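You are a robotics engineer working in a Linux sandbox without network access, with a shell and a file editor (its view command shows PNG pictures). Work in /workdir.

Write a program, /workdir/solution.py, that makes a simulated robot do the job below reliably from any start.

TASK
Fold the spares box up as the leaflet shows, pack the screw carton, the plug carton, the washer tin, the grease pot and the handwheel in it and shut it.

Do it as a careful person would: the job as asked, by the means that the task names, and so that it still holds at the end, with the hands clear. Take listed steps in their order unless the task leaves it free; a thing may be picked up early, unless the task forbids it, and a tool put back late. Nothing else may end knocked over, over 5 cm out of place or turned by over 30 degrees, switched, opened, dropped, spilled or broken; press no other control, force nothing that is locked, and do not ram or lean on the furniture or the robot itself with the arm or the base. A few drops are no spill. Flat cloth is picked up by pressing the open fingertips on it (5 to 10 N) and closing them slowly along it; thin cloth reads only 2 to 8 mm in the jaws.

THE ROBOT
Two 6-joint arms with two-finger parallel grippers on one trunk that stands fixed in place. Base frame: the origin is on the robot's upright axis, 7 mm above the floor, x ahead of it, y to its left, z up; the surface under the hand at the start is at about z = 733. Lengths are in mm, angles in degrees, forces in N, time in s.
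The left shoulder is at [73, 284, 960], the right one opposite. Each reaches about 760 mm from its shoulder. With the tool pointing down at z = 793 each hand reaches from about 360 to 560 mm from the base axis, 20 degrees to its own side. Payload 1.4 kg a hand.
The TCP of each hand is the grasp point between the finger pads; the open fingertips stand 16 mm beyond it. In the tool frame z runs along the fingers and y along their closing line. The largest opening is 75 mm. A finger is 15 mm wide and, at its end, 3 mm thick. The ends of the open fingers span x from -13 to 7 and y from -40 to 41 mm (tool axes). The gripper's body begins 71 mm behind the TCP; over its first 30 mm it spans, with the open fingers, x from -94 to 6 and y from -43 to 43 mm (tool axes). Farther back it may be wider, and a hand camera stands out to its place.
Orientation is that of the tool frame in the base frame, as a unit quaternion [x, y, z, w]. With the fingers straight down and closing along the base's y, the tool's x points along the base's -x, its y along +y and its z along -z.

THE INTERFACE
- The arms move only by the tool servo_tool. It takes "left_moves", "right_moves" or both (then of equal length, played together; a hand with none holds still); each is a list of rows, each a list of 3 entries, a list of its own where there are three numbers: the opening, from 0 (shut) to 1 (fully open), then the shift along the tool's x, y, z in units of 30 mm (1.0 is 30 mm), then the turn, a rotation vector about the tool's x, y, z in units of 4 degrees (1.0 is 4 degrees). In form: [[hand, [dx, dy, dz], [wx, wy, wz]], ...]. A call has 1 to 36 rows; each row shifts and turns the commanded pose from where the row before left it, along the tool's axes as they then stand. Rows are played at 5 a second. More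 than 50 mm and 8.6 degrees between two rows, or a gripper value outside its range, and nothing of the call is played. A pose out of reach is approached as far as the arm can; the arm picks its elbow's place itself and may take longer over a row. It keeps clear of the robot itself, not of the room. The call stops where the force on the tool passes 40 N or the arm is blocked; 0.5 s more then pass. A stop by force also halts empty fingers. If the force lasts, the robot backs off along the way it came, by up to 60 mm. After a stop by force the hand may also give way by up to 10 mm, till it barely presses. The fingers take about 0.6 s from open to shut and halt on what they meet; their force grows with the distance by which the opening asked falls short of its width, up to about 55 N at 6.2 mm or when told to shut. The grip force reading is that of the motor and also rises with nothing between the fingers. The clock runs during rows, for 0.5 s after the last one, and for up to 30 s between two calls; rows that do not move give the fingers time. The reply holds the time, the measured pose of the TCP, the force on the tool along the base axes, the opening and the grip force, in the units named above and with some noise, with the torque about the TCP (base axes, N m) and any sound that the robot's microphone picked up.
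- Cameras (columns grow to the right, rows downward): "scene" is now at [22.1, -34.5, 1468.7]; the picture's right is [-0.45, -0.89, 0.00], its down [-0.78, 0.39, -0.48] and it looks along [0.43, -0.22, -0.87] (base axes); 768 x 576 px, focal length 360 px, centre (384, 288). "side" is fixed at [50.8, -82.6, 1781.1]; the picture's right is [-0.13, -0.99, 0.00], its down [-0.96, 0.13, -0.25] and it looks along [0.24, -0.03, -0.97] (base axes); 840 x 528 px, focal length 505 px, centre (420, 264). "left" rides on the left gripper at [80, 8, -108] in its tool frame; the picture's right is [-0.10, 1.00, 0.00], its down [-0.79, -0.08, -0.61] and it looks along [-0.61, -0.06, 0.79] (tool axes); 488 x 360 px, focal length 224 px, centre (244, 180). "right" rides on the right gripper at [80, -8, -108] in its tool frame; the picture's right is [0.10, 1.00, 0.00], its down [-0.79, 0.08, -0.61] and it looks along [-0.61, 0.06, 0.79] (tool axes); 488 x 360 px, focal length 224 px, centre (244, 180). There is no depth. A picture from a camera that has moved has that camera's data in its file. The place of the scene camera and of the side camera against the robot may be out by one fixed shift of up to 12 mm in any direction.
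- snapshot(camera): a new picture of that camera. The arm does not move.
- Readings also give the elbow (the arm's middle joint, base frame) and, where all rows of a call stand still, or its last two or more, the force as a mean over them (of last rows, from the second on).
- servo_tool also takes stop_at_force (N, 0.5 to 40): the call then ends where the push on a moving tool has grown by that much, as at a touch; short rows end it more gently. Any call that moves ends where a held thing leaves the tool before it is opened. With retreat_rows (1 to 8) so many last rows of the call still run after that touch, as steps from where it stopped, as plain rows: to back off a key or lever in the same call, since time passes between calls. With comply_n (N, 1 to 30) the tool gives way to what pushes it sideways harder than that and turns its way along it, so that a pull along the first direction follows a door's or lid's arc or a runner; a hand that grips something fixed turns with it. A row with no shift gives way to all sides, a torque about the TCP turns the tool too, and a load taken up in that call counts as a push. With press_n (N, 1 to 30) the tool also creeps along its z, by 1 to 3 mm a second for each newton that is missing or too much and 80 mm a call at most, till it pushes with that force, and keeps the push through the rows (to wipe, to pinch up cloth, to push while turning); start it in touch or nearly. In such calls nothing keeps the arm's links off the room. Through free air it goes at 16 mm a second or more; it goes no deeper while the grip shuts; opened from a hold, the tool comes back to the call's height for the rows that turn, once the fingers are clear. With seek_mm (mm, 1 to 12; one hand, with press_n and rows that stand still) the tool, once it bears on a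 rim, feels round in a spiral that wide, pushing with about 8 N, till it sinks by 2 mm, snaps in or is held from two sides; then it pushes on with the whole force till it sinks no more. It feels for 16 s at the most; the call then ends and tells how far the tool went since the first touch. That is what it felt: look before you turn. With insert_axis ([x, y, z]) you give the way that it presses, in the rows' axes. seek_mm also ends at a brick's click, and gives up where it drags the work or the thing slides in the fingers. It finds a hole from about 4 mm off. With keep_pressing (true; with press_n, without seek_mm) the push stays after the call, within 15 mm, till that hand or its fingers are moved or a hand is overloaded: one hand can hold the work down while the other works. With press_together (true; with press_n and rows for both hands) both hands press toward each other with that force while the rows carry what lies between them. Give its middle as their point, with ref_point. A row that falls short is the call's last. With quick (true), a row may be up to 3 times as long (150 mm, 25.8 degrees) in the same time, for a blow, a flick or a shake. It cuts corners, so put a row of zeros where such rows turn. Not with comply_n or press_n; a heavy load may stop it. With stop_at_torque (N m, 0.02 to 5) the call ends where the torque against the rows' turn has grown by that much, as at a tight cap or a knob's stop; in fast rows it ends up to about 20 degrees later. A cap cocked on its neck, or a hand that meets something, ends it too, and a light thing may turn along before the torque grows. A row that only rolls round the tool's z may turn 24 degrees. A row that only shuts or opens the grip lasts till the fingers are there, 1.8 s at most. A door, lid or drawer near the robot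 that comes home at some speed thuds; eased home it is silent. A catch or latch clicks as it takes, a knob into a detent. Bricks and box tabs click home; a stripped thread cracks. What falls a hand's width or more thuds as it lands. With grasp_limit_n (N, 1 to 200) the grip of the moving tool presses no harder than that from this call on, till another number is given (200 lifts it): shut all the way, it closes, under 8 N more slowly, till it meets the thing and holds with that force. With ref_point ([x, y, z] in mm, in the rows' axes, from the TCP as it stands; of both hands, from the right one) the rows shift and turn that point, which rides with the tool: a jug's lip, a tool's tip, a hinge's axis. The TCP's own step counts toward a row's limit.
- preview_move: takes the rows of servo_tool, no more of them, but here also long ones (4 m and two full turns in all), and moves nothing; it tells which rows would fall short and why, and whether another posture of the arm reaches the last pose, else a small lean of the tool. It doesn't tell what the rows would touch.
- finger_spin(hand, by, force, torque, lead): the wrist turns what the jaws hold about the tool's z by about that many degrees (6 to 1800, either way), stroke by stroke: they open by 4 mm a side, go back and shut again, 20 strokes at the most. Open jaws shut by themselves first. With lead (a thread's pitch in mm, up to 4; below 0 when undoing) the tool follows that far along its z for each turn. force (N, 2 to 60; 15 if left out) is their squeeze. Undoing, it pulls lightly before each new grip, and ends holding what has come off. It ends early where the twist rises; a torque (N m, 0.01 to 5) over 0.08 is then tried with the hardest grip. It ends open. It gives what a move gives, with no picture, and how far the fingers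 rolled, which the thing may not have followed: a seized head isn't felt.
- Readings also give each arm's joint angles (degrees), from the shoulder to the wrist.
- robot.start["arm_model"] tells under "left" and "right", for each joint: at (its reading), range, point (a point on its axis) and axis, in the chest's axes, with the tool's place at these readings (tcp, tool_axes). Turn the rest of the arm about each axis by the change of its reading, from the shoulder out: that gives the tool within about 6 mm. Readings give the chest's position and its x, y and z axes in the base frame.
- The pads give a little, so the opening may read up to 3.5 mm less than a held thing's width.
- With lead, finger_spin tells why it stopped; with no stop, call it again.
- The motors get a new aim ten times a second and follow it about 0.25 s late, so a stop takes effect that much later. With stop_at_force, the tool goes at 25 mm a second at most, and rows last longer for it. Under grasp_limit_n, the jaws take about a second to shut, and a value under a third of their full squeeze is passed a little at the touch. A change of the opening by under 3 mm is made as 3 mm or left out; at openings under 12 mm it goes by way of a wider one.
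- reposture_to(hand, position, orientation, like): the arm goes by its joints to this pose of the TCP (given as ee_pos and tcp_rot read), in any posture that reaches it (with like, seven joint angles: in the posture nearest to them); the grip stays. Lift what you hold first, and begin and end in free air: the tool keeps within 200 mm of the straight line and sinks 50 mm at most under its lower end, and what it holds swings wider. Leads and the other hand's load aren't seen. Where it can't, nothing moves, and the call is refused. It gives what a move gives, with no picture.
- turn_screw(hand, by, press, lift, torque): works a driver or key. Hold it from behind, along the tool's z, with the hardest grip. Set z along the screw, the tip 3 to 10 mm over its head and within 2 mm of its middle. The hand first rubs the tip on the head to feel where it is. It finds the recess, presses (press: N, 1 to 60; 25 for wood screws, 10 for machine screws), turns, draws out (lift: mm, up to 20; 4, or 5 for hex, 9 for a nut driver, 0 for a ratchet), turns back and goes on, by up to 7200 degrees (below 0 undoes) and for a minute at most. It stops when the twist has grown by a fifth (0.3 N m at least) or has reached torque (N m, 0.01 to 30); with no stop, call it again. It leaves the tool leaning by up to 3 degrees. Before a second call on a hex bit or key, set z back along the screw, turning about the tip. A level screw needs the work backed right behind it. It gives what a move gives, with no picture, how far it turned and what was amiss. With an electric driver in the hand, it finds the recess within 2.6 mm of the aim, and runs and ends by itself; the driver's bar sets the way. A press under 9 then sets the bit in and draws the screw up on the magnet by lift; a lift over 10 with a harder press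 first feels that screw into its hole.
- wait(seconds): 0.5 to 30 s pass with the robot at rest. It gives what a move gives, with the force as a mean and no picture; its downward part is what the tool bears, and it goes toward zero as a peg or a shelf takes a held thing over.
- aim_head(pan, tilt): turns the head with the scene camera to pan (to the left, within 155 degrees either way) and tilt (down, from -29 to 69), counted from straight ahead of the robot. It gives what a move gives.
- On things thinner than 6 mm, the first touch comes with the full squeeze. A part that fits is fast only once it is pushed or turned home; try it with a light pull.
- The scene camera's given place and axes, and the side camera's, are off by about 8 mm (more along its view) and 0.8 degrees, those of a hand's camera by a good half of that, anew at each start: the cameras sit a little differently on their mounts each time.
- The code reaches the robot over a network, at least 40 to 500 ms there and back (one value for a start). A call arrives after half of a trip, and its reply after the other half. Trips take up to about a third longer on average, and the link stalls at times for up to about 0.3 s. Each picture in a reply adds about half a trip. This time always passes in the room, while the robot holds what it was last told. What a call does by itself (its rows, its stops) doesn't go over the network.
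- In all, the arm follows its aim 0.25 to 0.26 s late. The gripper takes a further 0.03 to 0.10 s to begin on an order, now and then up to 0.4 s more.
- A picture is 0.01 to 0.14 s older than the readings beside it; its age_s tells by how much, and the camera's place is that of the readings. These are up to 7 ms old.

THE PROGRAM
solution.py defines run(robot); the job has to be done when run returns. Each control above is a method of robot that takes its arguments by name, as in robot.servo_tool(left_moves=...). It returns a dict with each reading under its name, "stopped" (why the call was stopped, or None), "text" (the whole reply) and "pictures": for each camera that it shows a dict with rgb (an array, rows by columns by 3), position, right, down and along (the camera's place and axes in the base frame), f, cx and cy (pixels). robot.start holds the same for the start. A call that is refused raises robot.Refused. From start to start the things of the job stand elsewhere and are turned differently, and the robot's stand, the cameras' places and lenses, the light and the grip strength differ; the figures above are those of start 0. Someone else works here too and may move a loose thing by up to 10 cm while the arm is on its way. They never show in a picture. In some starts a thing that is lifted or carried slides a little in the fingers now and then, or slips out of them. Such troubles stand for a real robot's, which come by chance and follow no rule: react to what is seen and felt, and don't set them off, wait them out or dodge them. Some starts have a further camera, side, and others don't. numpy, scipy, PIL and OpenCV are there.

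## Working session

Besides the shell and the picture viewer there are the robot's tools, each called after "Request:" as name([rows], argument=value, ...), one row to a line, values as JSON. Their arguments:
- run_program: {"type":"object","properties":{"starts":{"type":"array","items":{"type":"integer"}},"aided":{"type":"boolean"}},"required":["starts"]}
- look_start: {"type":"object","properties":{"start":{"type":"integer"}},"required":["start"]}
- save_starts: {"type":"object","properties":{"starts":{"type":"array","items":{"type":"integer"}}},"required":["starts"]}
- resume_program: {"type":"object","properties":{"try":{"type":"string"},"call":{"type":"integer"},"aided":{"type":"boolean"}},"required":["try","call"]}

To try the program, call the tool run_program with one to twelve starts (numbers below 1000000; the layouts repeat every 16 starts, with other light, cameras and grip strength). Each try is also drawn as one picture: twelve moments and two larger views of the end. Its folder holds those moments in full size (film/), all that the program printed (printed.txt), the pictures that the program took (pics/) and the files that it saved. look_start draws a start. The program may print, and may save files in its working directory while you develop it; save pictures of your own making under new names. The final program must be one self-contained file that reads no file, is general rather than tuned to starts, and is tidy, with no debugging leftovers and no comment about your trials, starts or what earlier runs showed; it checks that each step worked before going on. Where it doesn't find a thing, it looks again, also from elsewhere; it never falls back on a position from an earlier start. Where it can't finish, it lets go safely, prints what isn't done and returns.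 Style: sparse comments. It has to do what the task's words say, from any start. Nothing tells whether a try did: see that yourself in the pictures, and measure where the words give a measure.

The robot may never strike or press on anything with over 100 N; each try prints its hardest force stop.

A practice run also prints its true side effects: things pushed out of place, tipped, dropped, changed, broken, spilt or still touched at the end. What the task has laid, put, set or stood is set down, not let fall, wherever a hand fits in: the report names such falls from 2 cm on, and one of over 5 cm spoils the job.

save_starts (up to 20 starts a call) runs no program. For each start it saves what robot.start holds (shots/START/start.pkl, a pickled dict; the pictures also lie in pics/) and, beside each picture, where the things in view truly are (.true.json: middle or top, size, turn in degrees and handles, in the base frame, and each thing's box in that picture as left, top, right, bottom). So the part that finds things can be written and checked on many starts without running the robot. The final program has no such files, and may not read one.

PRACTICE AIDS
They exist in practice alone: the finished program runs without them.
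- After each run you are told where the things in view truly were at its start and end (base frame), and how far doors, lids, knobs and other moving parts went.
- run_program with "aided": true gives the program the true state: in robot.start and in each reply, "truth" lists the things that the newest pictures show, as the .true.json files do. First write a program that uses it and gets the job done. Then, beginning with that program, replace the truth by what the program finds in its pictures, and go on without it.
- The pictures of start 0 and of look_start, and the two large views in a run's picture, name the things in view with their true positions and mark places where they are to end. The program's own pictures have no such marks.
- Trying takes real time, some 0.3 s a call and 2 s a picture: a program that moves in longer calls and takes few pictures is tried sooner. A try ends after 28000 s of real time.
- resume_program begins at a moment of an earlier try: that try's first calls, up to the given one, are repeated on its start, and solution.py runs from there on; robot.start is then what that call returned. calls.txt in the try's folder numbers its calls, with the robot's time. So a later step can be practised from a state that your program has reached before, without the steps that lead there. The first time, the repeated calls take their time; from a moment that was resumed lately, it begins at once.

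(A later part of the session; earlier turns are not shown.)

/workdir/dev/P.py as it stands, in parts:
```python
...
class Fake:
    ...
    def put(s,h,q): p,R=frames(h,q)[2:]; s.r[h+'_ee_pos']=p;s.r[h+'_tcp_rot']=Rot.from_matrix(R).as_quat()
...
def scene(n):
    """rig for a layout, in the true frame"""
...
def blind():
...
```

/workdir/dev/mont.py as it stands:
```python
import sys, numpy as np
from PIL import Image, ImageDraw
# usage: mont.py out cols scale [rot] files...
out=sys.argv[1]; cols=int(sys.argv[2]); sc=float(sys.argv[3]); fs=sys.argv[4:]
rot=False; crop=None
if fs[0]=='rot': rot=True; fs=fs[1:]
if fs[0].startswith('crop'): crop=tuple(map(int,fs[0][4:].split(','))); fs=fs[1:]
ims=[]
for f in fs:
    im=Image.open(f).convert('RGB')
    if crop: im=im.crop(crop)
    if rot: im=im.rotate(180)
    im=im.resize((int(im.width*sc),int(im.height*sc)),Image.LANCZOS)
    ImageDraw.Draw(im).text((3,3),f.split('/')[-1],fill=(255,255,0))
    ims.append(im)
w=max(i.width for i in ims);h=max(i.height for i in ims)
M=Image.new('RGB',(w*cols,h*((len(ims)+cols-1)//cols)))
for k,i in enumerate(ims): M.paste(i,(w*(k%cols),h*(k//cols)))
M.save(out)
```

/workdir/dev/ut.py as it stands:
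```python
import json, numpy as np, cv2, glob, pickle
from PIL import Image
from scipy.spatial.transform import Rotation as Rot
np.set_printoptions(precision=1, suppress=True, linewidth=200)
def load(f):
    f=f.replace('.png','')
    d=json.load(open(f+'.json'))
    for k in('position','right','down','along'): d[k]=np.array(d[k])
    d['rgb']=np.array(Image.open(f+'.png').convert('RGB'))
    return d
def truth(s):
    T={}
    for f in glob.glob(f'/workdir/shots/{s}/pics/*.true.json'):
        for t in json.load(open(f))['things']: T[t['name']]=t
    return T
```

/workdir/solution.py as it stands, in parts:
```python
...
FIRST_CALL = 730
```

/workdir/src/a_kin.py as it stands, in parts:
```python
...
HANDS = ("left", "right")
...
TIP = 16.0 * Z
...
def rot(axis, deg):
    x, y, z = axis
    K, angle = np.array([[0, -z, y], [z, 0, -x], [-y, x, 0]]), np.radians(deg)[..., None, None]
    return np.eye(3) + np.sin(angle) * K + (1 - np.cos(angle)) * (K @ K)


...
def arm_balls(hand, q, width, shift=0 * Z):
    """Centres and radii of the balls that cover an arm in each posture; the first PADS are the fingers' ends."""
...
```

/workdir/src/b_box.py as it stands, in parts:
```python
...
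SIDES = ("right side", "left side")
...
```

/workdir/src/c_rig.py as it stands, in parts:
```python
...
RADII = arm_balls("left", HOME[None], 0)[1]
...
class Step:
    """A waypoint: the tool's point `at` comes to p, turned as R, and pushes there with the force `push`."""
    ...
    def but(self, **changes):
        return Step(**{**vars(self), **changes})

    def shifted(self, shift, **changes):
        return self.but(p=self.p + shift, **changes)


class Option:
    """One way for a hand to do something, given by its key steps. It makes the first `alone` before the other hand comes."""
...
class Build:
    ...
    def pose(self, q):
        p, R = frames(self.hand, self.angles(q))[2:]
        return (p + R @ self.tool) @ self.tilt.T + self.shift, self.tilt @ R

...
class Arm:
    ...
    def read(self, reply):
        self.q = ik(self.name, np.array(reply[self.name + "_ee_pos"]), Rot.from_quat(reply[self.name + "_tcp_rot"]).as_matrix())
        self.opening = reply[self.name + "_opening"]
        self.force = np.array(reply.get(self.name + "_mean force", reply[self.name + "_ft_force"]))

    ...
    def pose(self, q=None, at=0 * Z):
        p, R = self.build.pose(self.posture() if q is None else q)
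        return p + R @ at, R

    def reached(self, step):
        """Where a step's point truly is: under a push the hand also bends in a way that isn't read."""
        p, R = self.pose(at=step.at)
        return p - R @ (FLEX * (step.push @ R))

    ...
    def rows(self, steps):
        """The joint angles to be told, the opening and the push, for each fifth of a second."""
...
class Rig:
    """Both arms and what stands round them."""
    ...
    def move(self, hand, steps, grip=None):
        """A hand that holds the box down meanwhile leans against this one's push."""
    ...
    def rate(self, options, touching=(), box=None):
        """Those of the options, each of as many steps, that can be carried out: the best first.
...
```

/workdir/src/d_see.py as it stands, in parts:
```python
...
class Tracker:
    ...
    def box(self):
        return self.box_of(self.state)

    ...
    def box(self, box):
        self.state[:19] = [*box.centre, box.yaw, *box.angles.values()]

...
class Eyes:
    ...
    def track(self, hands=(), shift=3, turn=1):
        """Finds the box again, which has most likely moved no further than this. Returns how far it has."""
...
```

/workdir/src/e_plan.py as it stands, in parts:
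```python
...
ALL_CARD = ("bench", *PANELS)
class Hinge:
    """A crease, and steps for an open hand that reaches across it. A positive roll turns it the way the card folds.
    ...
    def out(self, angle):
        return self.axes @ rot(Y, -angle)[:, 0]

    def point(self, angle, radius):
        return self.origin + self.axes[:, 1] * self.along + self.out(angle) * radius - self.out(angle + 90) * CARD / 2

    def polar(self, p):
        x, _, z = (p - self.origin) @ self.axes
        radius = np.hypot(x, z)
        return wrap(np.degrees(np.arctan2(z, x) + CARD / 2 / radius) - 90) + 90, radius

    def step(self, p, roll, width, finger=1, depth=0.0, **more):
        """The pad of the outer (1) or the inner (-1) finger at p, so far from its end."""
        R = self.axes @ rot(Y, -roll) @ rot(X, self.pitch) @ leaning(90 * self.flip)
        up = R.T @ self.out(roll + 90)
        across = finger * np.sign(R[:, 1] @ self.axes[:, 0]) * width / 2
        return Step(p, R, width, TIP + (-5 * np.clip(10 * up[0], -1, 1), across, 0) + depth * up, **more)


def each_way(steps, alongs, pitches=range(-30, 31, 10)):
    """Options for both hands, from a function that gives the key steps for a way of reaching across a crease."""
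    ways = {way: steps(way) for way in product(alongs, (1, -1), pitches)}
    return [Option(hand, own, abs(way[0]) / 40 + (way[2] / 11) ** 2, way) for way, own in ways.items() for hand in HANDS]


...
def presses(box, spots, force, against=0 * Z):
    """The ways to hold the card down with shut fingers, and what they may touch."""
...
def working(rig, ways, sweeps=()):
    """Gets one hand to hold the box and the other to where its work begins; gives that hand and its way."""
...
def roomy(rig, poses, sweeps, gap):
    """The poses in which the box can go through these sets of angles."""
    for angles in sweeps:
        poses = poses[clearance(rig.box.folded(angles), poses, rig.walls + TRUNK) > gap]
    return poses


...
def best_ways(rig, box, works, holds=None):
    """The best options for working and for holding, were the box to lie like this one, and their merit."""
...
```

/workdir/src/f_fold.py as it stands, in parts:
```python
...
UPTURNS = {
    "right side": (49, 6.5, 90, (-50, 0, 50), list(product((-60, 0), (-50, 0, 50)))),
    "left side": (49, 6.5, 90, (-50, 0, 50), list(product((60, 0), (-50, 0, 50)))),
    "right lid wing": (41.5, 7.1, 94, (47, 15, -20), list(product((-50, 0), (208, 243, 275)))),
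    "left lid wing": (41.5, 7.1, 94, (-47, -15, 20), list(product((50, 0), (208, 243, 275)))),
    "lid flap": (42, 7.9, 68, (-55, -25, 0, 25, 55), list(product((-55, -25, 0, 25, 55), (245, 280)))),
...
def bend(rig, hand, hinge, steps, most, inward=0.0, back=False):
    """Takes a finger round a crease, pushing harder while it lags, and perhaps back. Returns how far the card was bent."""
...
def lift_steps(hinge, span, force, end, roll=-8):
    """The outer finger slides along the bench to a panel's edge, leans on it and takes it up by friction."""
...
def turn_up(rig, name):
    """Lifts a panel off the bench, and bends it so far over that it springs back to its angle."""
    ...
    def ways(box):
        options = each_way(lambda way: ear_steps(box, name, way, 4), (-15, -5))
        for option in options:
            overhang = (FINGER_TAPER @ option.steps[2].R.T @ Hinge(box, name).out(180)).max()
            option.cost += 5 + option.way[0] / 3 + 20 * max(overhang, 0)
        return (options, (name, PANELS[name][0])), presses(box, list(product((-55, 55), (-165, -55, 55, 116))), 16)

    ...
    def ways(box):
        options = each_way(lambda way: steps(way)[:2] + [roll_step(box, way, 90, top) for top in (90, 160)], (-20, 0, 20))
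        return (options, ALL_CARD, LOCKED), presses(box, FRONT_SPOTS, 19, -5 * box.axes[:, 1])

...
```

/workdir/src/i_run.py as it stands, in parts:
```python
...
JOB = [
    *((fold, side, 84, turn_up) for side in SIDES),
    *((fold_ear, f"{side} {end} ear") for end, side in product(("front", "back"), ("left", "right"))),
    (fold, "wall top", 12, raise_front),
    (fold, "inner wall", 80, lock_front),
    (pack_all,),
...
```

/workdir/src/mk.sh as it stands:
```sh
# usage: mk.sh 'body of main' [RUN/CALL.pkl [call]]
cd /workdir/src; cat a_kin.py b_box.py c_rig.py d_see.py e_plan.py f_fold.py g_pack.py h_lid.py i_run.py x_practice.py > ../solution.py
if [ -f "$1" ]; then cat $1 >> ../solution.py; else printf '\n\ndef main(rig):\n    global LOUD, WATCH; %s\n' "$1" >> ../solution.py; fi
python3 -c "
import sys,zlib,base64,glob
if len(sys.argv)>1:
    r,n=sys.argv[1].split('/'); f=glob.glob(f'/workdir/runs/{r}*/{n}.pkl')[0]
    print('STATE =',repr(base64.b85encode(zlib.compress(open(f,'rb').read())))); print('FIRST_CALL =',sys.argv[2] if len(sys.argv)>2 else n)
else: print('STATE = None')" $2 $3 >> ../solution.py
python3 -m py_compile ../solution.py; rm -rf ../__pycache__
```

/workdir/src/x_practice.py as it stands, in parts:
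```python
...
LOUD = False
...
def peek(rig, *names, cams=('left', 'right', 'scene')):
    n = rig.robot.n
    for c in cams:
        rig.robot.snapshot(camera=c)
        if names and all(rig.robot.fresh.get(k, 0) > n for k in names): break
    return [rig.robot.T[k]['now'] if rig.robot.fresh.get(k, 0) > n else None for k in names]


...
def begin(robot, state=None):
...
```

```bash
cd /workdir/src; cat > /tmp/m.py <<'EOF'

def lift2(hinge, span, force, end, roll, ratio):
    edge = hinge.step(hinge.point(0, span), roll, 55, speed=30)
    beside = edge.shifted(9 * hinge.out(0))
    steps = [beside.shifted(60 * Z), beside, beside.but(push=-5 * Z, hold=1), edge.but(push=-ratio * force * hinge.out(0) - 3 * Z, hold=2)]
    for angle in np.linspace(0, end, 2 + int(end / 6))[1:]:
        push = force * (min(angle / 14, 1) * hinge.out(angle + 90) - ratio * hinge.out(angle))
        steps.append(hinge.step(hinge.point(angle, span), roll, 55, push=push, speed=5 + span / 5))
    return steps

def trial(rig, name, hand, way, roll, ratio):
    rig.eyes.track([hand])
    hinge = Hinge(rig.box, name, way); arm = rig.arms[hand]
    steps = lift2(hinge, 49, 6.5, 25, roll, ratio)
    if not rig.rate([Option(hand, steps)], ALL_CARD): return print(way, roll, 'no')
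    rig.move(hand, steps[:4]); print(way[2], roll, ratio, (arm.reached(steps[3]) - steps[3].p) @ hinge.axes, arm.opening, end=' ')
    try:
        bend(rig, hand, hinge, steps[4:], 7.8); a = peek(rig, name, cams=(hand,))[0]; print(a, arm.force @ hinge.axes @ rot(Y, -a), end=' ')
    except Failed as e: pass
    here = Step(*arm.pose(at=TIP), 55)
    flat = hinge.step(hinge.point(0, 38) + 3 * Z, roll, 55, push=-7 * Z)
    rig.move(hand, [here, steps[0], flat.shifted(25 * Z, push=0 * Z), flat, flat.but(push=0 * Z), steps[0]]); print('rest', peek(rig, name, cams=(hand,)))

def main(rig):
    global LOUD; LOUD = True
    name = 'left side'; span, force, goal, alongs, spots = UPTURNS[name]
    def key_steps(way):
        hinge = Hinge(rig.box, name, way); lift = lift_steps(hinge, span, force, 25)
        return [*lift[:4], lift[-1]]
    with working(rig, lambda box: ([each_way(key_steps, [50], [-20])], presses(box, spots, 19, 1.4 * force * Hinge(box, name).out(0)))) as (hand, way):
        for pitch, roll, ratio in ((-20,-8,2.4),(-20,-8,3),(-20,-16,2.4),(-20,-8,1.85),(-20,-8,1.4),(-20,-8,1.1),(-20,-8,2.4),(-30,-8,1.6),(-30,-16,1.6),(0,-8,1.6),(0,-8,1.1)):
            trial(rig, name, hand, (way[0], way[1], pitch), roll, ratio)
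EOF
sh mk.sh /tmp/m.py 093_start0/730
```

```text
(no output)
```

Request:
resume_program(try="093_start0", call=730, aided=true)

```text
start 0: the program ran to its end; ended at 1822 s after 139 calls; force stops 0; side effects: none; picture: runs/097_start0/film.png
truly, at the start (base frame, mm): spares box middle [368.0, -37.0, 734.0], turned -4.0 degrees; screw carton middle [322.0, -375.0, 744.0], turned 122.0 degrees; spares box inside top [368.0, -36.0, 736.0], turned -4.0 degrees; plug carton middle [238.0, -275.0, 744.0], turned -54.0 degrees; washer tin middle [456.0, -385.0, 743.0], turned 40.0 degrees; grease pot middle [239.0, -363.0, 745.0], turned 86.0 degrees; handwheel middle [570.0, -415.0, 745.0], turned -75.0 degrees; spares box left side middle [242.0, -28.0, 734.0], turned to 0.0 degrees (shut 90.0, open 0.0); spares box left back ear middle [251.0, 88.0, 734.0], turned to 0.0 degrees (shut 90.0, open 0.0); spares box left front ear middle [233.0, -145.0, 734.0], turned to -0.0 degrees (shut 90.0, open 0.0); spares box back wall middle [377.0, 79.0, 734.0], turned to -0.0 degrees (shut 90.0, open 0.0); spares box front wall middle [359.0, -153.0, 734.0], turned to -0.0 degrees (shut 90.0, open 0.0); spares box inner wall middle [355.0, -208.0, 734.0], turned to 0.0 degrees (shut 90.0, open 0.0); spares box wall top middle [357.0, -181.0, 734.0], turned to -0.0 degrees (shut 90.0, open 0.0); spares box left lid wing middle [269.0, 201.0, 734.0], turned to 0.0 degrees (shut 90.0, open 0.0); spares box right side middle [494.0, -47.0, 734.0], turned to 0.0 degrees (shut 90.0, open 0.0)
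truly, at the end (base frame, mm): spares box middle [355.0, -27.0, 734.0], turned 32.0 degrees; screw carton middle [322.0, -375.0, 744.0], turned 122.0 degrees; spares box inside top [354.0, -26.0, 736.0], turned 32.0 degrees; plug carton middle [238.0, -275.0, 744.0], turned -54.0 degrees; washer tin middle [456.0, -385.0, 743.0], turned 40.0 degrees; grease pot middle [239.0, -363.0, 745.0], turned 86.0 degrees; handwheel middle [570.0, -415.0, 745.0], turned -75.0 degrees; spares box right side middle [443.0, 27.0, 759.0], turned to 85.1 degrees (shut 90.0, open 0.0); spares box right front ear middle [509.0, -69.0, 758.0], turned to -10.6 degrees (shut 90.0, open 0.0); spares box right back ear middle [387.0, 128.0, 758.0], turned to -10.6 degrees (shut 90.0, open 0.0); spares box front wall middle [416.0, -126.0, 734.0], turned to 0.0 degrees (shut 90.0, open 0.0); spares box back wall middle [294.0, 72.0, 734.0], turned to -0.0 degrees (shut 90.0, open 0.0); spares box wall top middle [431.0, -150.0, 734.0], turned to -0.0 degrees (shut 90.0, open 0.0); spares box inner wall middle [445.0, -173.0, 734.0], turned to -0.0 degrees (shut 90.0, open 0.0); spares box left side middle [247.0, -94.0, 735.0], turned to 0.5 degrees (shut 90.0, open 0.0); spares box left front ear middle [309.0, -193.0, 735.0], turned to 0.3 degrees (shut 90.0, open 0.0)
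truly, parts that move: spares box left side turns from 90 (shut) to 0 (open) degrees: 0 at the start, 0 to 13.7 on the way, 0.5 at the end; spares box left back ear turns from 90 (shut) to 0 (open) degrees: 0 at the start, 0 to 0 on the way, 0 at the end; spares box left front ear turns from 90 (shut) to 0 (open) degrees: -0 at the start, -0 to 0.3 on the way, 0.3 at the end; spares box back wall turns from 90 (shut) to 0 (open) degrees: -0 at the start, -0 to 0.1 on the way, -0 at the end; spares box front wall turns from 90 (shut) to 0 (open) degrees: -0 at the start, -0 to 0.1 on the way, 0 at the end; spares box inner wall turns from 90 (shut) to 0 (open) degrees: 0 at the start, 0 to 0 on the way, -0 at the end; spares box wall top turns from 90 (shut) to 0 (open) degrees: -0 at the start, -0 to -0 on the way, -0 at the end; spares box left lid wing turns from 90 (shut) to 0 (open) degrees: 0 at the start, 0 to 0 on the way, 0 at the end
plan-27 r (50, 1, -20) 60,-50 -20 -8 2.4 [1.  5.3 1.3] 55.9 slip 13 [ 99.3 -23.1 -89.4] rest [-0.0]
-20 -8 3 [1.4 8.3 1.1] 56.4 slip 12 [ 118.9  -26.8 -120.5] rest [-0.0]
-20 -16 2.4 [1.1 7.1 1.4] 55.9 slip 6 [106.2 -25.2 -94. ] rest [-0.0]
-20 -8 1.85 [0.1 6.7 1.7] 55.7 slip 14 [ 85.2 -16.4 -71.1] rest [-0.0]
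-20 -8 1.4 [-0.4  8.5  2. ] 55.2 slip 10 [ 66.3 -10.3 -46.2] rest [-0.0]
-20 -8 1.1 [0.4 7.4 1.9] 55.2 slip 11 [ 55.5  -9.1 -39.8] rest [-0.0]
-20 -8 2.4 [-0.4 10.3  1.4] 55.9 slip 14 [ 96.4 -21.4 -88.4] rest [-0.0]
-30 -8 1.6 [1.  5.  1.4] 55.4 slip 10 [ 61.4 -15.8 -39.5] rest [-0.0]
-30 -16 1.6 [0.4 7.5 2. ] 55.4 slip 11 [ 56.8 -18.4 -44.5] rest [-0.0]
0 -8 1.6 [-0.4  6.7  1.7] 55.4 slip 16 [ 81.6  -3.3 -75.1] rest [0.0]
0 -8 1.1 [-0.2  7.4  1.9] 55.2 slip 11 [ 70.2  -3.3 -53.8] rest [0.5]
```

```bash
cd /workdir/src; sed -i 's/hinge.point(angle, span), roll, 55, push=push/hinge.point(angle, span), roll + 0.8 * angle, 55, push=push/; s/for pitch, roll, ratio in .*/for pitch, roll, ratio in ((-20,-8,2.4),(-20,-8,1.85),(-30,-8,2.4),(-30,-8,1.85),(-20,-8,1.4),(0,-8,1.4),(-20,-4,1.85),(-20,-12,1.85),(-20,-8,1.1),(0,-8,1.1)):/' /tmp/m.py; sh mk.sh /tmp/m.py 093_start0/730
```

```text
(no output)
```

Request:
resume_program(try="093_start0", call=730, aided=true)

```text
start 0: the program ran to its end; ended at 1774 s after 119 calls; force stops 1, the hardest at 40 N; side effects: spares is still touched; picture: runs/098_start0/film.png
truly, at the start (base frame, mm): spares box middle [368.0, -37.0, 734.0], turned -4.0 degrees; screw carton middle [322.0, -375.0, 744.0], turned 122.0 degrees; spares box inside top [368.0, -36.0, 736.0], turned -4.0 degrees; plug carton middle [238.0, -275.0, 744.0], turned -54.0 degrees; washer tin middle [456.0, -385.0, 743.0], turned 40.0 degrees; grease pot middle [239.0, -363.0, 745.0], turned 86.0 degrees; handwheel middle [570.0, -415.0, 745.0], turned -75.0 degrees; spares box left side middle [242.0, -28.0, 734.0], turned to 0.0 degrees (shut 90.0, open 0.0); spares box left back ear middle [251.0, 88.0, 734.0],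 turned to 0.0 degrees (shut 90.0, open 0.0); spares box left front ear middle [233.0, -145.0, 734.0], turned to -0.0 degrees (shut 90.0, open 0.0); spares box back wall middle [377.0, 79.0, 734.0], turned to -0.0 degrees (shut 90.0, open 0.0); spares box front wall middle [359.0, -153.0, 734.0], turned to -0.0 degrees (shut 90.0, open 0.0); spares box inner wall middle [355.0, -208.0, 734.0], turned to 0.0 degrees (shut 90.0, open 0.0); spares box wall top middle [357.0, -181.0, 734.0], turned to -0.0 degrees (shut 90.0, open 0.0); spares box left lid wing middle [269.0, 201.0, 734.0], turned to 0.0 degrees (shut 90.0, open 0.0); spares box right side middle [494.0, -47.0, 734.0], turned to 0.0 degrees (shut 90.0, open 0.0)
truly, at the end (base frame, mm): spares box middle [362.0, -22.0, 734.0], turned 32.0 degrees; screw carton middle [322.0, -375.0, 744.0], turned 122.0 degrees; spares box inside top [361.0, -21.0, 736.0], turned 32.0 degrees; plug carton middle [238.0, -275.0, 744.0], turned -54.0 degrees; washer tin middle [456.0, -385.0, 743.0], turned 40.0 degrees; grease pot middle [239.0, -363.0, 745.0], turned 86.0 degrees; handwheel middle [570.0, -415.0, 745.0], turned -75.0 degrees; spares box left front ear middle [319.0, -189.0, 735.0], turned to 0.2 degrees (shut 90.0, open 0.0); spares box left side middle [256.0, -89.0, 734.0], turned to 0.0 degrees (shut 90.0, open 0.0); spares box right side middle [450.0, 33.0, 759.0], turned to 85.2 degrees (shut 90.0, open 0.0); spares box front wall middle [424.0, -120.0, 734.0], turned to 0.0 degrees (shut 90.0, open 0.0); spares box right front ear middle [517.0, -63.0, 758.0], turned to -10.6 degrees (shut 90.0, open 0.0); spares box wall top middle [439.0, -144.0, 734.0], turned to -0.0 degrees (shut 90.0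, open 0.0); spares box inner wall middle [454.0, -167.0, 734.0], turned to -0.0 degrees (shut 90.0, open 0.0); spares box right back ear middle [392.0, 134.0, 758.0], turned to -10.7 degrees (shut 90.0, open 0.0); spares box back wall middle [300.0, 76.0, 734.0], turned to -0.0 degrees (shut 90.0, open 0.0)
truly, parts that move: spares box left side turns from 90 (shut) to 0 (open) degrees: 0 at the start, 0 to 9.3 on the way, 0 at the end; spares box left back ear turns from 90 (shut) to 0 (open) degrees: 0 at the start, 0 to 0 on the way, 0 at the end; spares box left front ear turns from 90 (shut) to 0 (open) degrees: -0 at the start, -0 to 0.2 on the way, 0.2 at the end; spares box back wall turns from 90 (shut) to 0 (open) degrees: -0 at the start, -0 to -0 on the way, -0 at the end; spares box front wall turns from 90 (shut) to 0 (open) degrees: -0 at the start, -0 to 0.1 on the way, 0 at the end; spares box inner wall turns from 90 (shut) to 0 (open) degrees: 0 at the start, 0 to 0 on the way, -0 at the end; spares box wall top turns from 90 (shut) to 0 (open) degrees: -0 at the start, -0 to -0 on the way, -0 at the end; spares box left lid wing turns from 90 (shut) to 0 (open) degrees: 0 at the start, 0 to 0 on the way, 0 at the end
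plan-27 r (50, 1, -20) 60,-50 -20 -8 2.4 [0.7 6.9 1.5] 55.9 slip 10 [106.5 -16.3 -52.8] rest [-0.0]
-20 -8 1.85 [0.6 6.2 1.5] 55.7 slip 11 [ 78.1 -13.1 -34.6] rest [-0.0]
-30 -8 2.4 [1.9 4.8 1.2] 55.9 slip 11 [ 85.4 -17.9 -35.4] rest [-0.0]
-30 -8 1.85 [0.9 7.1 1.6] 55.7 slip 11 [ 69.7 -11.2 -30. ] rest [-0.0]
-20 -8 1.4 [-0.7  5.4  2. ] 55.4 slip 11 [ 61.9  -7.7 -27.9] rest [-0.0]
0 -8 1.4 [-0.7  6.8  1.6] 55.4 slip 10 [ 56.7  -3.8 -24.9] rest [0.2]
-20 -4 1.85 [1.  5.7 1.2] 55.7 slip 10 [ 45.9  -6.4 -14.8] rest [-0.0]
-20 -12 1.85 [-0.1  6.8  1.4] 55.7 slip 10 [ 82.5 -13.1 -41.3] rest [-0.0]
-20 -8 1.1 [0.2 5.6 1.8] 55.2 slip 11 [ 50.5  -5.9 -24.8] rest [-0.0]
0 -8 1.1 [-0.5  6.   1.7] 55.2 slip 11 [ 65.7  -2.  -33.4] [849 STOP stopped in row 32 (right hand): the force on the tool passed its limit] [] <err@849> ERR Failed('the arms were stopped: stopped in row 32 (right hand): the force on the tool passed its limit at 40 N (the readings are from after the stop); the commanded pose is now the measured one') ['trial:2028', 'move:434', 'play:425'] ERR Failed('the arms were stopped: stopped in row 32 (right hand): the force on the tool passed its limit at 40 N (the readings are from after the stop); the commanded pose is now the measured one') ['trial:2028', 'move:434', 'play:425']
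```

```bash
cd /workdir/runs/094_start0; ls pics | grep png | tr '\n' ' '; f=$(ls pics/*right.png | sed -n '3p;7p;13p;17p'); python3 ../../dev/mont.py /workdir/v/a.png 2 1.3 $f
```

```text
793_scene.png 795_left.png 799_scene.png 801_right.png 804_right.png 806_right.png 808_right.png 810_right.png 812_right.png 814_right.png 816_left.png 819_right.png 821_right.png 823_right.png 825_right.png 827_right.png 829_right.png 831_left.png 
```

View /workdir/v/a.png

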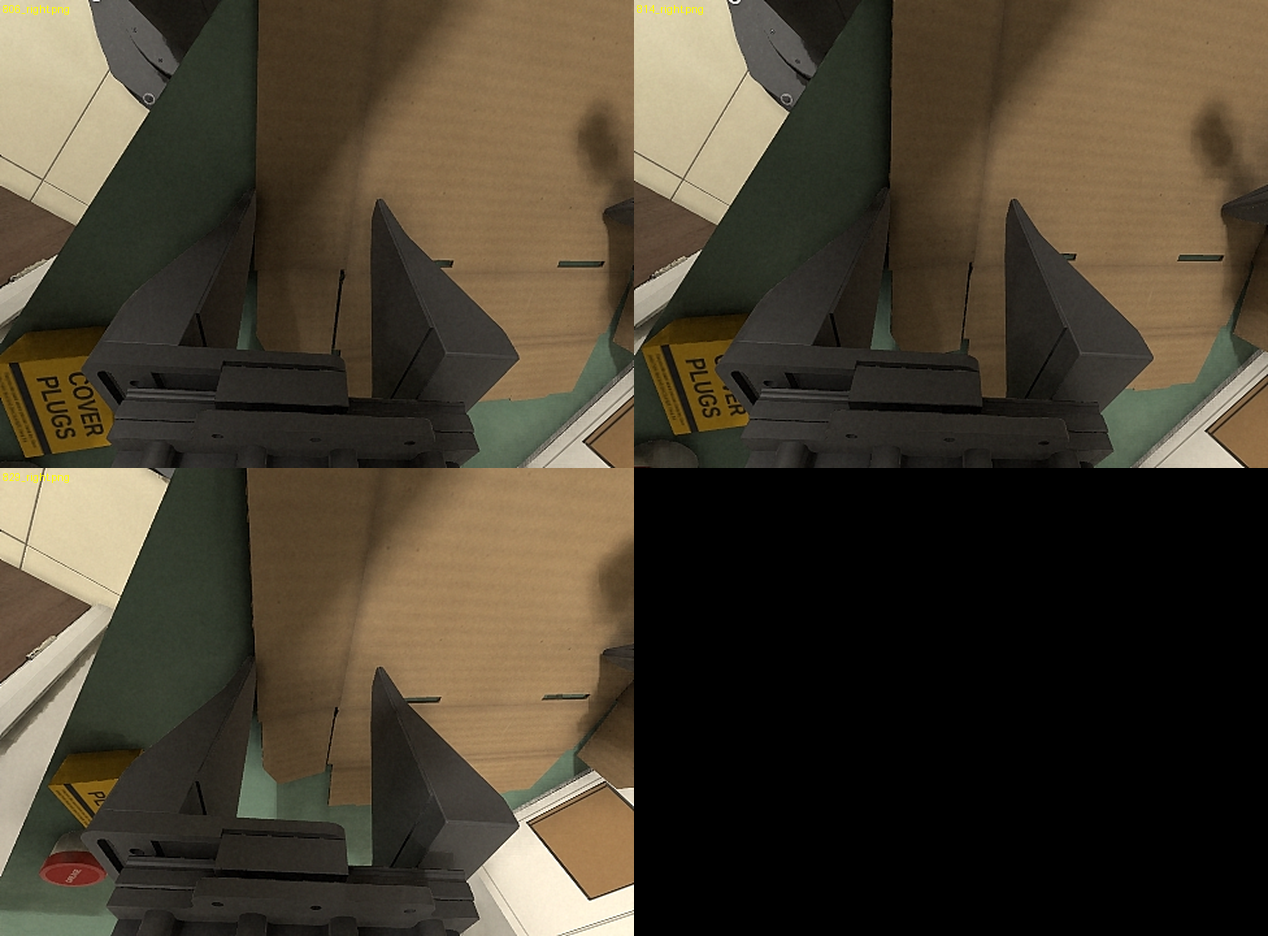

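```bash
cd /workdir/src; cat > /tmp/m.py <<'EOF'

def trial(rig, name, hand, way, roll, rate, ratio, down, fast):
    rig.eyes.track([hand])
    hinge = Hinge(rig.box, name, way); arm = rig.arms[hand]; force = 6.5; span = 49
    edge = hinge.step(hinge.point(0, span), roll, 55, speed=30)
    beside = edge.shifted(9 * hinge.out(0))
    steps = [beside.shifted(60 * Z), beside, beside.but(push=-max(5, down) * Z, hold=1), edge.but(push=-ratio * force * hinge.out(0) - down * Z, hold=2)]
    for angle in np.arange(2.5, 26, 2.5):
        push = force * (min(angle / 14, 1.15) * hinge.out(angle + 90) - ratio * hinge.out(angle))
        steps.append(hinge.step(hinge.point(angle, span), roll + rate * angle, 55, push=push, speed=15))
    rig.move(hand, steps[:4]); print(way[2], roll, rate, ratio, down, fast, (arm.reached(steps[3]) - steps[3].p) @ hinge.axes, end=' ')
    for part in ([steps[4:]] if fast else [[s] for s in steps[4:]]):
        rig.move(hand, part); al, r = hinge.polar(arm.reached(part[-1]))
        if abs(r - span) > 8 or al > 40: print('slip', end=' '); break
        print(f'{al:.1f}/{peek(rig, name, cams=(hand,))[0]}', end=' ')
    here = Step(*arm.pose(at=TIP), 55); arm.aim = arm.q; arm.push = 0 * Z
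    flat = hinge.step(hinge.point(0, 38) + 3 * Z, roll, 55, push=-7 * Z)
    rig.move(hand, [here.shifted(20 * Z), steps[0], flat.shifted(25 * Z, push=0 * Z), flat, flat.but(push=0 * Z), steps[0]]); print()

def main(rig):
    name = 'left side'; span, force, goal, alongs, spots = UPTURNS[name]
    def key_steps(way):
        hinge = Hinge(rig.box, name, way); lift = lift_steps(hinge, span, force, 25)
        return [*lift[:4], lift[-1]]
    with working(rig, lambda box: ([each_way(key_steps, [50], [-20])], presses(box, spots, 19, 1.4 * force * Hinge(box, name).out(0)))) as (hand, way):
        for pitch, *args in ((-20,-8,0,2.4,3,0),(-20,-8,0,2.4,9,0),(-20,-2,-0.4,2.4,3,0),(-20,-2,0,2.4,9,0),(-20,-8,0,2.4,3,1),(-20,-8,0,1.8,9,1)):
            trial(rig, name, hand, (way[0], way[1], pitch), *args)
EOF
sh mk.sh /tmp/m.py 093_start0/730
```

```text
(no output)
```

Request:
resume_program(try="093_start0", call=730, aided=true)

```text
start 0: the program ran to its end; ended at 1708 s after 109 calls; force stops 0; side effects: none; picture: runs/099_start0/film.png
truly, at the start (base frame, mm): spares box middle [368.0, -37.0, 734.0], turned -4.0 degrees; screw carton middle [322.0, -375.0, 744.0], turned 122.0 degrees; spares box inside top [368.0, -36.0, 736.0], turned -4.0 degrees; plug carton middle [238.0, -275.0, 744.0], turned -54.0 degrees; washer tin middle [456.0, -385.0, 743.0], turned 40.0 degrees; grease pot middle [239.0, -363.0, 745.0], turned 86.0 degrees; handwheel middle [570.0, -415.0, 745.0], turned -75.0 degrees; spares box left side middle [242.0, -28.0, 734.0], turned to 0.0 degrees (shut 90.0, open 0.0); spares box left back ear middle [251.0, 88.0, 734.0], turned to 0.0 degrees (shut 90.0, open 0.0); spares box left front ear middle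 [233.0, -145.0, 734.0], turned to -0.0 degrees (shut 90.0, open 0.0); spares box back wall middle [377.0, 79.0, 734.0], turned to -0.0 degrees (shut 90.0, open 0.0); spares box front wall middle [359.0, -153.0, 734.0], turned to -0.0 degrees (shut 90.0, open 0.0); spares box inner wall middle [355.0, -208.0, 734.0], turned to 0.0 degrees (shut 90.0, open 0.0); spares box wall top middle [357.0, -181.0, 734.0], turned to -0.0 degrees (shut 90.0, open 0.0); spares box left lid wing middle [269.0, 201.0, 734.0], turned to 0.0 degrees (shut 90.0, open 0.0); spares box right side middle [494.0, -47.0, 734.0], turned to 0.0 degrees (shut 90.0, open 0.0)
truly, at the end (base frame, mm): spares box middle [360.0, -25.0, 734.0], turned 35.0 degrees; screw carton middle [322.0, -375.0, 744.0], turned 122.0 degrees; spares box inside top [359.0, -24.0, 736.0], turned 35.0 degrees; plug carton middle [238.0, -275.0, 744.0], turned -54.0 degrees; washer tin middle [456.0, -385.0, 743.0], turned 40.0 degrees; grease pot middle [239.0, -363.0, 745.0], turned 86.0 degrees; handwheel middle [570.0, -415.0, 745.0], turned -75.0 degrees; spares box right side middle [446.0, 34.0, 759.0], turned to 85.2 degrees (shut 90.0, open 0.0); spares box right front ear middle [516.0, -60.0, 758.0], turned to -10.7 degrees (shut 90.0, open 0.0); spares box front wall middle [426.0, -121.0, 735.0], turned to 0.5 degrees (shut 90.0, open 0.0); spares box right back ear middle [384.0, 132.0, 758.0], turned to -10.7 degrees (shut 90.0, open 0.0); spares box back wall middle [294.0, 71.0, 734.0], turned to -0.0 degrees (shut 90.0, open 0.0); spares box wall top middle [442.0, -144.0, 735.0], turned to -0.0 degrees (shut 90.0, open 0.0); spares box left side middle [268.0, -89.0, 757.0], turned to 64.8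 degrees (shut 90.0, open 0.0); spares box inner wall middle [458.0, -166.0, 735.0], turned to -0.0 degrees (shut 90.0, open 0.0); spares box left front ear middle [335.0, -185.0, 757.0], turned to 0.1 degrees (shut 90.0, open 0.0)
truly, parts that move: spares box left side turns from 90 (shut) to 0 (open) degrees: 0 at the start, 0 to 123.6 on the way, 64.8 at the end; spares box left back ear turns from 90 (shut) to 0 (open) degrees: 0 at the start, 0 to 0 on the way, 0 at the end; spares box left front ear turns from 90 (shut) to 0 (open) degrees: -0 at the start, -0 to 0.1 on the way, 0.1 at the end; spares box back wall turns from 90 (shut) to 0 (open) degrees: -0 at the start, -0 to 1.1 on the way, -0 at the end; spares box front wall turns from 90 (shut) to 0 (open) degrees: -0 at the start, -0 to 0.5 on the way, 0.5 at the end; spares box inner wall turns from 90 (shut) to 0 (open) degrees: 0 at the start, 0 to 0 on the way, -0 at the end; spares box wall top turns from 90 (shut) to 0 (open) degrees: -0 at the start, -0 to -0 on the way, -0 at the end; spares box left lid wing turns from 90 (shut) to 0 (open) degrees: 0 at the start, 0 to 0 on the way, 0 at the end
-20 -8 0 2.4 3 0 [0.6 7.7 1.3] 1.3/-0.0 2.3/0.6 5.3/3.8 8.4/7.2 10.7/9.4 13.3/12.3 16.4/15.2 18.1/17.3 20.0/19.2 20.9/20.0 
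-20 -8 0 2.4 9 0 [0.3 6.  0.8] 1.4/3.8 2.7/5.2 5.3/7.9 7.2/9.8 11.8/14.8 14.4/17.7 17.3/20.8 18.9/22.2 21.0/24.2 24.1/27.4 
-20 -2 -0.4 2.4 3 0 [1.2 7.  1. ] 3.2/9.1 8.0/14.2 9.9/16.5 14.5/21.0 18.7/25.3 22.2/29.1 26.5/33.8 slip 
-20 -2 0 2.4 9 0 [-45.6  15.9   1.3] slip 
-20 -8 0 2.4 3 1 [-42.5  19.8   5.7] slip 
-20 -8 0 1.8 9 1 [-44.5  19.5   4.3] slip
```

```bash
cd /workdir/src; python3 - <<'EOF'
s=open('/tmp/m.py').read()
s=s.replace('ratio, down, fast):','ratio, down, fast, da, side):').replace('np.arange(2.5, 26, 2.5)','np.arange(da, 17.1, da)').replace('- ratio * hinge.out(angle))\n','- ratio * hinge.out(angle)) + side * angle / 17 * hinge.axes[:, 1]\n').replace('down, fast, (arm','down, fast, da, side, (arm')
s=s.replace(', flat.shifted(25 * Z, push=0 * Z), flat, flat.but(push=0 * Z), steps[0]]',']')
i=s.index('for pitch, *args'); j=s.index('\n',i)
s=s[:i]+'for pitch, *args in ((-20,-8,0,2.4,3,0,2.8,-3),(-20,-8,0.8,2.4,3,0,2.8,0),(-20,-8,0,2.4,3,0,5.6,0),(-20,-8,0,2.4,3,0,2.8,3),(-20,-8,0,2.4,3,1,2.8,0),(-20,-8,0,1.5,3,0,2.8,0),(-20,-8,0,1.5,3,1,2.8,0),(-20,-16,0,2.4,3,0,2.8,0),(-20,-8,-0.5,1.5,3,0,5.6,-3)):'+s[j:]
open('/tmp/m.py','w').write(s)
EOF
sh mk.sh /tmp/m.py 093_start0/730
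```

```text
(no output)
```

Request:
resume_program(try="093_start0", call=730, aided=true)

```text
start 0: the program ran to its end; ended at 1711 s after 141 calls; force stops 0; side effects: none; picture: runs/100_start0/film.png
truly, at the start (base frame, mm): spares box middle [368.0, -37.0, 734.0], turned -4.0 degrees; screw carton middle [322.0, -375.0, 744.0], turned 122.0 degrees; spares box inside top [368.0, -36.0, 736.0], turned -4.0 degrees; plug carton middle [238.0, -275.0, 744.0], turned -54.0 degrees; washer tin middle [456.0, -385.0, 743.0], turned 40.0 degrees; grease pot middle [239.0, -363.0, 745.0], turned 86.0 degrees; handwheel middle [570.0, -415.0, 745.0], turned -75.0 degrees; spares box left side middle [242.0, -28.0, 734.0], turned to 0.0 degrees (shut 90.0, open 0.0); spares box left back ear middle [251.0, 88.0, 734.0], turned to 0.0 degrees (shut 90.0, open 0.0); spares box left front ear middle [233.0, -145.0, 734.0], turned to -0.0 degrees (shut 90.0, open 0.0); spares box back wall middle [377.0, 79.0, 734.0], turned to -0.0 degrees (shut 90.0, open 0.0); spares box front wall middle [359.0, -153.0, 734.0], turned to -0.0 degrees (shut 90.0, open 0.0); spares box inner wall middle [355.0, -208.0, 734.0], turned to 0.0 degrees (shut 90.0, open 0.0); spares box wall top middle [357.0, -181.0, 734.0], turned to -0.0 degrees (shut 90.0, open 0.0); spares box left lid wing middle [269.0, 201.0, 734.0], turned to 0.0 degrees (shut 90.0, open 0.0); spares box right side middle [494.0, -47.0, 734.0], turned to 0.0 degrees (shut 90.0, open 0.0)
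truly, at the end (base frame, mm): spares box middle [362.0, -23.0, 734.0], turned 33.0 degrees; screw carton middle [322.0, -375.0, 744.0], turned 122.0 degrees; spares box inside top [361.0, -21.0, 736.0], turned 33.0 degrees; plug carton middle [238.0, -275.0, 744.0], turned -54.0 degrees; washer tin middle [456.0, -385.0, 743.0], turned 40.0 degrees; grease pot middle [239.0, -363.0, 745.0], turned 86.0 degrees; handwheel middle [570.0, -415.0, 745.0], turned -75.0 degrees; spares box right side middle [448.0, 34.0, 759.0], turned to 85.2 degrees (shut 90.0, open 0.0); spares box front wall middle [425.0, -120.0, 734.0], turned to 0.0 degrees (shut 90.0, open 0.0); spares box right front ear middle [517.0, -61.0, 758.0], turned to -10.6 degrees (shut 90.0, open 0.0); spares box back wall middle [298.0, 74.0, 734.0], turned to -0.0 degrees (shut 90.0, open 0.0); spares box right back ear middle [389.0, 133.0, 758.0], turned to -10.7 degrees (shut 90.0, open 0.0); spares box wall top middle [441.0, -143.0, 734.0], turned to -0.0 degrees (shut 90.0, open 0.0); spares box left side middle [256.0, -92.0, 736.0], turned to 3.7 degrees (shut 90.0, open 0.0); spares box inner wall middle [456.0, -166.0, 734.0], turned to -0.0 degrees (shut 90.0, open 0.0); spares box left front ear middle [321.0, -190.0, 736.0], turned to 0.0 degrees (shut 90.0, open 0.0)
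truly, parts that move: spares box left side turns from 90 (shut) to 0 (open) degrees: 0 at the start, 0 to 18.8 on the way, 3.7 at the end; spares box left back ear turns from 90 (shut) to 0 (open) degrees: 0 at the start, 0 to 0 on the way, 0 at the end; spares box left front ear turns from 90 (shut) to 0 (open) degrees: -0 at the start, -0 to 0.1 on the way, 0 at the end; spares box back wall turns from 90 (shut) to 0 (open) degrees: -0 at the start, -0 to -0 on the way, -0 at the end; spares box front wall turns from 90 (shut) to 0 (open) degrees: -0 at the start, -0 to 0.1 on the way, 0 at the end; spares box inner wall turns from 90 (shut) to 0 (open) degrees: 0 at the start, 0 to 0 on the way, -0 at the end; spares box wall top turns from 90 (shut) to 0 (open) degrees: -0 at the start, -0 to -0 on the way, -0 at the end; spares box left lid wing turns from 90 (shut) to 0 (open) degrees: 0 at the start, 0 to 0 on the way, 0 at the end
-20 -8 0 2.4 3 0 2.8 -3 [1.  6.8 1.2] 1.8/0.3 3.0/1.4 5.9/4.4 10.5/9.4 12.4/11.2 slip 
-20 -8 0.8 2.4 3 0 2.8 0 [0.7 5.3 1.4] 2.3/0.6 3.9/2.1 6.7/4.8 10.1/8.8 13.5/11.9 16.6/14.7 
-20 -8 0 2.4 3 0 5.6 0 [0.6 5.3 1. ] 1.9/0.3 8.7/7.2 13.6/12.5 
-20 -8 0 2.4 3 0 2.8 3 [0.3 4.5 1.4] 3.8/2.1 4.1/2.4 6.7/5.1 9.1/7.5 12.0/10.6 14.8/13.7 
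-20 -8 0 2.4 3 1 2.8 0 [1.  5.3 1. ] 15.3/14.8 
-20 -8 0 1.5 3 0 2.8 0 [-0.2  5.9  1.6] 2.4/0.6 6.7/5.2 9.6/7.8 11.2/9.8 14.4/12.8 slip 
-20 -8 0 1.5 3 1 2.8 0 [-0.   2.4  1.9] 17.2/16.4 
-20 -16 0 2.4 3 0 2.8 0 [0.6 9.2 1.4] 1.8/0.6 2.7/1.2 5.8/4.4 9.2/8.3 13.2/12.4 14.7/14.3 
-20 -8 -0.5 1.5 3 0 5.6 -3 [0.6 4.2 1.7] 7.3/6.8 14.4/14.1 18.3/18.8
```

```bash
cd /workdir/runs; grep -l "def drag\|def slide\|def shove\|def push_box" */solution.py | head -12 | tr '\n' ' '; for r in 030_start0 030_start12 ; do echo; echo $r; head -c 700 $r/printed.txt; done; grep -il "slid \|drag" */printed.txt | tr '\n' ' '; sed -n 2p 093_start0/log.txt | cut -c380-900
```

```text
018_start12/solution.py 019_start12/solution.py 021_start12/solution.py 022_start12/solution.py 023_start12/solution.py 024_start12/solution.py 025_start12/solution.py 026_start12/solution.py 027_start12/solution.py 028_start12/solution.py 030_start0/solution.py 030_start12/solution.py 
030_start0

ERR KeyError('left_ee_pos') ['begin:1144', 'calibrate:944', 'track:894', '<genexpr>:894', 'view:879', 'read:296']

030_start12

ERR KeyError('left_ee_pos') ['begin:1144', 'calibrate:944', 'track:894', '<genexpr>:894', 'view:879', 'read:296']
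023_start12/printed.txt 031_start12/printed.txt 039_start12/printed.txt 041_start12/printed.txt 063_start12/printed.txt 064_start12/printed.txt 065_start12/printed.txt 076_start12/printed.txt 077_start12/printed.txt 078_start12/printed.txt 079_start12/printed.txt 080_start12/printed.txt 082_start12/printed.txt slid l 48 48 slid l 45 45 slid l 43 43 slid l 43 43 slid l 42 42 plan-45 l (-50, -1, -30) -60,-50 slip 14 [116.5   0.7 -39.5] FAILED the finger slipped off the card g 0/-0/-0 => [-1.  2.] 0 rs0/-0 
```

```bash
cd /workdir/dev; cat > /tmp/t.py <<'EOF'
import sys; sys.path.insert(0,'/workdir/dev')
import P
from P import *
class Stop(Exception): pass
def arr(rig,ways,sweeps=()):
    w,h,v=best_ways(rig,rig.box,*ways(rig.box)); free=len(roomy(rig, np.array([[*rig.box.centre, rig.box.yaw]]), sweeps, 2))
    print(f'{v:.0f}',free,w and (w.hand[0],w.way),end=' | '); raise Stop
P.arrange=arr
for n in range(16):
    rig=scene(n); print(n,rig.box.centre[:2],round(rig.box.yaw),end=' ')
    for s in SIDES:
        try: turn_up(rig,s)
        except Stop: pass
    print()
EOF
python3 /tmp/t.py
```

```text
0 [368. -37.] -4 -72 1 ('r', (0, 1, 30)) | -150 1 None | 
1 [330. 161.] 40 -150 1 None | -26 1 ('r', (50, 1, -20)) | 
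2 [375. 175.] 39 -32 1 ('l', (0, -1, -30)) | -14 1 ('r', (0, 1, -20)) | 
3 [340. 200.] 67 -53 1 ('l', (50, -1, -10)) | -101 0 None | 
4 [277. 114.] 50 -41 1 ('l', (-50, -1, -20)) | -150 1 None | 
5 [350. 201.] 80 -13 1 ('l', (0, -1, -10)) | -29 1 ('r', (0, -1, 20)) | 
6 [335.  76.] 51 -21 1 ('l', (-50, -1, -20)) | -150 1 None | 
7 [331. 212.] 42 -150 0 None | -27 0 ('r', (50, 1, -20)) | 
8 [303. 182.] 49 -150 1 None | -33 0 ('r', (50, 1, -20)) | 
9 [314. 112.] 56 -150 1 None | -26 0 ('r', (0, 1, -20)) | 
10 [298. 169.] 45 -150 0 None | -56 0 ('r', (50, 1, -30)) | 
11 [342.  38.] 48 -32 1 ('l', (0, -1, -10)) | -150 1 None | 
12 [340.  34.] 44 -29 1 ('l', (0, -1, -20)) | -150 1 None | 
13 [295. 156.] 55 -150 1 None | -35 0 ('r', (50, 1, -20)) | 
14 [344.  95.] 30 -27 1 ('l', (-50, -1, -10)) | -150 1 None | 
15 [304.  93.] 39 -28 1 ('l', (-50, -1, -10)) | -150 1 None | 
```

```bash
cd /workdir/runs; for r in 023 031 039 041; do echo; echo $r; grep -i "slid\|drag" ${r}_start12/printed.txt | head -c 500; done; grep -A22 "^def drag" 031_start12/solution.py | head -50
```

```text
023
    for _ in range(2): drag(rig, goal, 39); look(rig)
  File "solution.py", line 503, in drag

031
<drag@55>

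039
drag 95 [ 7. -5.] -9 drag 110 [ 7. -3.] -8 drag 103 [ 8. -1.] -8 <drag@16>

041
drag 99 [-4. -2.] -1 <drag@71>
def drag(rig, centre, yaw):
    box, goal = rig.box, rig.box.moved(centre, yaw)
    options = []
    for hand, x, y, turn, pitch in product(HANDS, (-40, 20), (-40, 40), range(0, 360, 30), (-20, 0, 20)):
        a, b = (Step(each.at(x, y, CARD), each.axes @ leaning(turn) @ rot(Y, pitch), OPEN, TIP - 5 * np.sign(pitch) * X, speed=30) for each in (box, goal))
        pull = 4.5 * unit(b.p - a.p) - 9 * Z
        options.append(Option(hand, [a.but(p=a.p + 70 * Z), a, a.but(push=-9 * Z), a.but(push=pull), b.but(push=pull), b.but(push=-9 * Z), b, b.but(p=b.p + 70 * Z)], abs(pitch) / 5))
    best = rig.choose(options, ALL_CARD)
    rig.park(OTHER[best.hand])
    rig.travel(best.hand, best.steps[0])
    rig.move(best.hand, best.steps[1:])
    rig.box = goal

np.set_printoptions(precision=1, suppress=True, linewidth=200)
import pickle, os


class Spy:
    """Passes calls on, keeps the truth and the numbers of the calls."""
    def __init__(s, robot): s.robot, s.start, s.Refused, s.n, s.T, s.fresh, s.last = robot, robot.start, robot.Refused, 0, {}, {}, None
    def __getattr__(s, name):
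        def call(**k):
            s.n += 1; s.last = r = getattr(s.robot, name)(**k)
```

```bash
cd /workdir/dev; cat >> P.py <<'EOF'
def load(f):
    """rig from a saved state, on the fake robot"""
    import base64,zlib,glob
    global FIRST_CALL
    r,n=f.split('/'); f=glob.glob(f'/workdir/runs/{r}*/{n}.pkl')[0]; FIRST_CALL=int(n)
    R=Fake(0); R.rig=rig=begin(R,base64.b85encode(zlib.compress(open(f,'rb').read())))
    for h in HANDS: R.put(h,rig.arms[h].q)
    return rig
EOF
cat > /tmp/t.py <<'EOF'
import sys; sys.path.insert(0,'/workdir/dev')
import P; P.blind()
from P import *
play=Rig.play
def spy(rig,rows,**o):
    if rig.hold and len(next(iter(rows.values()))):
        n=len(next(iter(rows.values())))
        B={h:arm_balls(h,np.array([r[0] for r in rows[h]]) if h in rows else np.tile(rig.arms[h].told,(n,1)),[r[1] for r in rows[h]] if h in rows else 0)[0] for h in HANDS}
        d=np.linalg.norm(B['left'][:,:,None]-B['right'][:,None],axis=3)-RADII[:,None]-RADII
        k=np.unravel_index(d.argmin(),d.shape)
        if d.min()<45: print(f'[{d.min():.0f}@{k[0]+1}/{n}:{k[1]},{k[2]}]',end='')
    play(rig,rows,**o)
Rig.play=spy
for f,j in (('093_start5/563',6),('093_start5/499',6),('093_start5/576',7),('093_start5/647',7),('093_start5/702',7),('093_start5/754',7),('093_start12/574',7),('093_start12/148',1),('093_start5/145',1)):
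    rig=load(f); print('\n',f,end=' '); JOB[j][3](rig,JOB[j][1])
EOF
python3 /tmp/t.py
```

```text
 093_start5/563 plan-28 l (20, 1, 0) -55,-0 [41@2/2:0,37]peak99,0N [17@2/2:0,37][18@1/2:2,37][19@1/2:35,38][21@1/2:35,38]peak65,0N [37@1/18:35,38]
 093_start5/499 place -51->-34 320,200,46 slid l 0 0 plan-36 r (-20, 1, 30) 25,-0 [44@2/2:28,0][42@2/2:28,0][41@2/2:28,0][41@1/2:28,0][38@3/3:28,1][29@3/3:28,1][26@2/2:28,5][26@2/2:28,5][22@2/2:38,20]peak98,4N [23@1/2:38,20][25@1/2:38,20][31@2/2:28,19][33@1/2:28,19]peak64,1N [29@4/20:28,0]
 093_start5/576 plan-37 r (-20, 1, 30) 55,50 plan-4 l (0, -1, -10)  plan-7 l (0, 1, 0)  plan-37 r (-20, 1, 30) 55,50 [39@2/2:25,20][30@2/2:25,20][43@1/7:38,37]74.9 [43@1/7:38,37]74.9 [43@1/7:38,37]74.9 [43@1/7:38,37]74.9 [32@2/12:38,37]
 093_start5/647 plan-38 l (20, 1, 0) -55,50 plan-4 l (0, -1, -10)  plan-8 l (0, 1, 0)  plan-38 l (20, 1, 0) -55,50 [38@3/3:35,38][29@3/3:35,38][31@1/8:35,38]74.9 [34@1/7:35,38]74.9 [34@1/7:35,38]74.9 [34@1/7:35,38]74.9 [29@9/12:35,38][39@16/16:1,39]
 093_start5/702 plan-24 l (20, 1, 10) 55,50 plan-4 l (0, -1, -10)  plan-6 l (0, 1, 0)  plan-24 l (20, 1, 10) 55,50 74.9 74.9 74.9 74.9 
 093_start5/754 plan-30 l (-20, 1, 0) 25,50 plan-4 l (0, -1, -10)  plan-8 l (0, 1, 0)  plan-30 l (-20, 1, 0) 25,50 74.9 74.9 74.9 74.9 
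 093_start12/574 plan-18 r (20, 1, 0) 25,50 plan-4 l (0, -1, -10)  plan-4 l (0, 1, 10)  plan-18 r (20, 1, 0) 25,50 74.9 74.9 74.9 74.9 
 093_start12/148 plan-32 r (50, 1, -20) 60,-50 [42@2/2:37,0][42@2/2:37,0][42@1/2:37,0]peak24,1N [42@2/2:37,0][42@2/2:37,0]peak44,1N peak156,0N 
 093_start5/145 plan-37 r (50, -1, 30) 60,-50 [35@17/20:22,1][31@2/2:48,37][23@2/2:48,37][17@2/2:48,37][17@2/2:48,37][17@1/2:48,37]peak24,1N [31@1/5:48,37][35@19/22:22,1][29@2/2:48,37][22@2/2:48,37][17@2/2:48,37][17@2/2:48,37][19@1/2:48,37][25@1/2:48,37][28@1/2:48,37][28@2/2:48,37]peak44,2N [38@1/6:48,37][35@2/2:22,1][36@1/2:22,1][41@1/2:49,39][43@1/2:49,38]peak156,1N [43@3/6:48,38][30@8/8:48,37][39@1/17:44,37]
```

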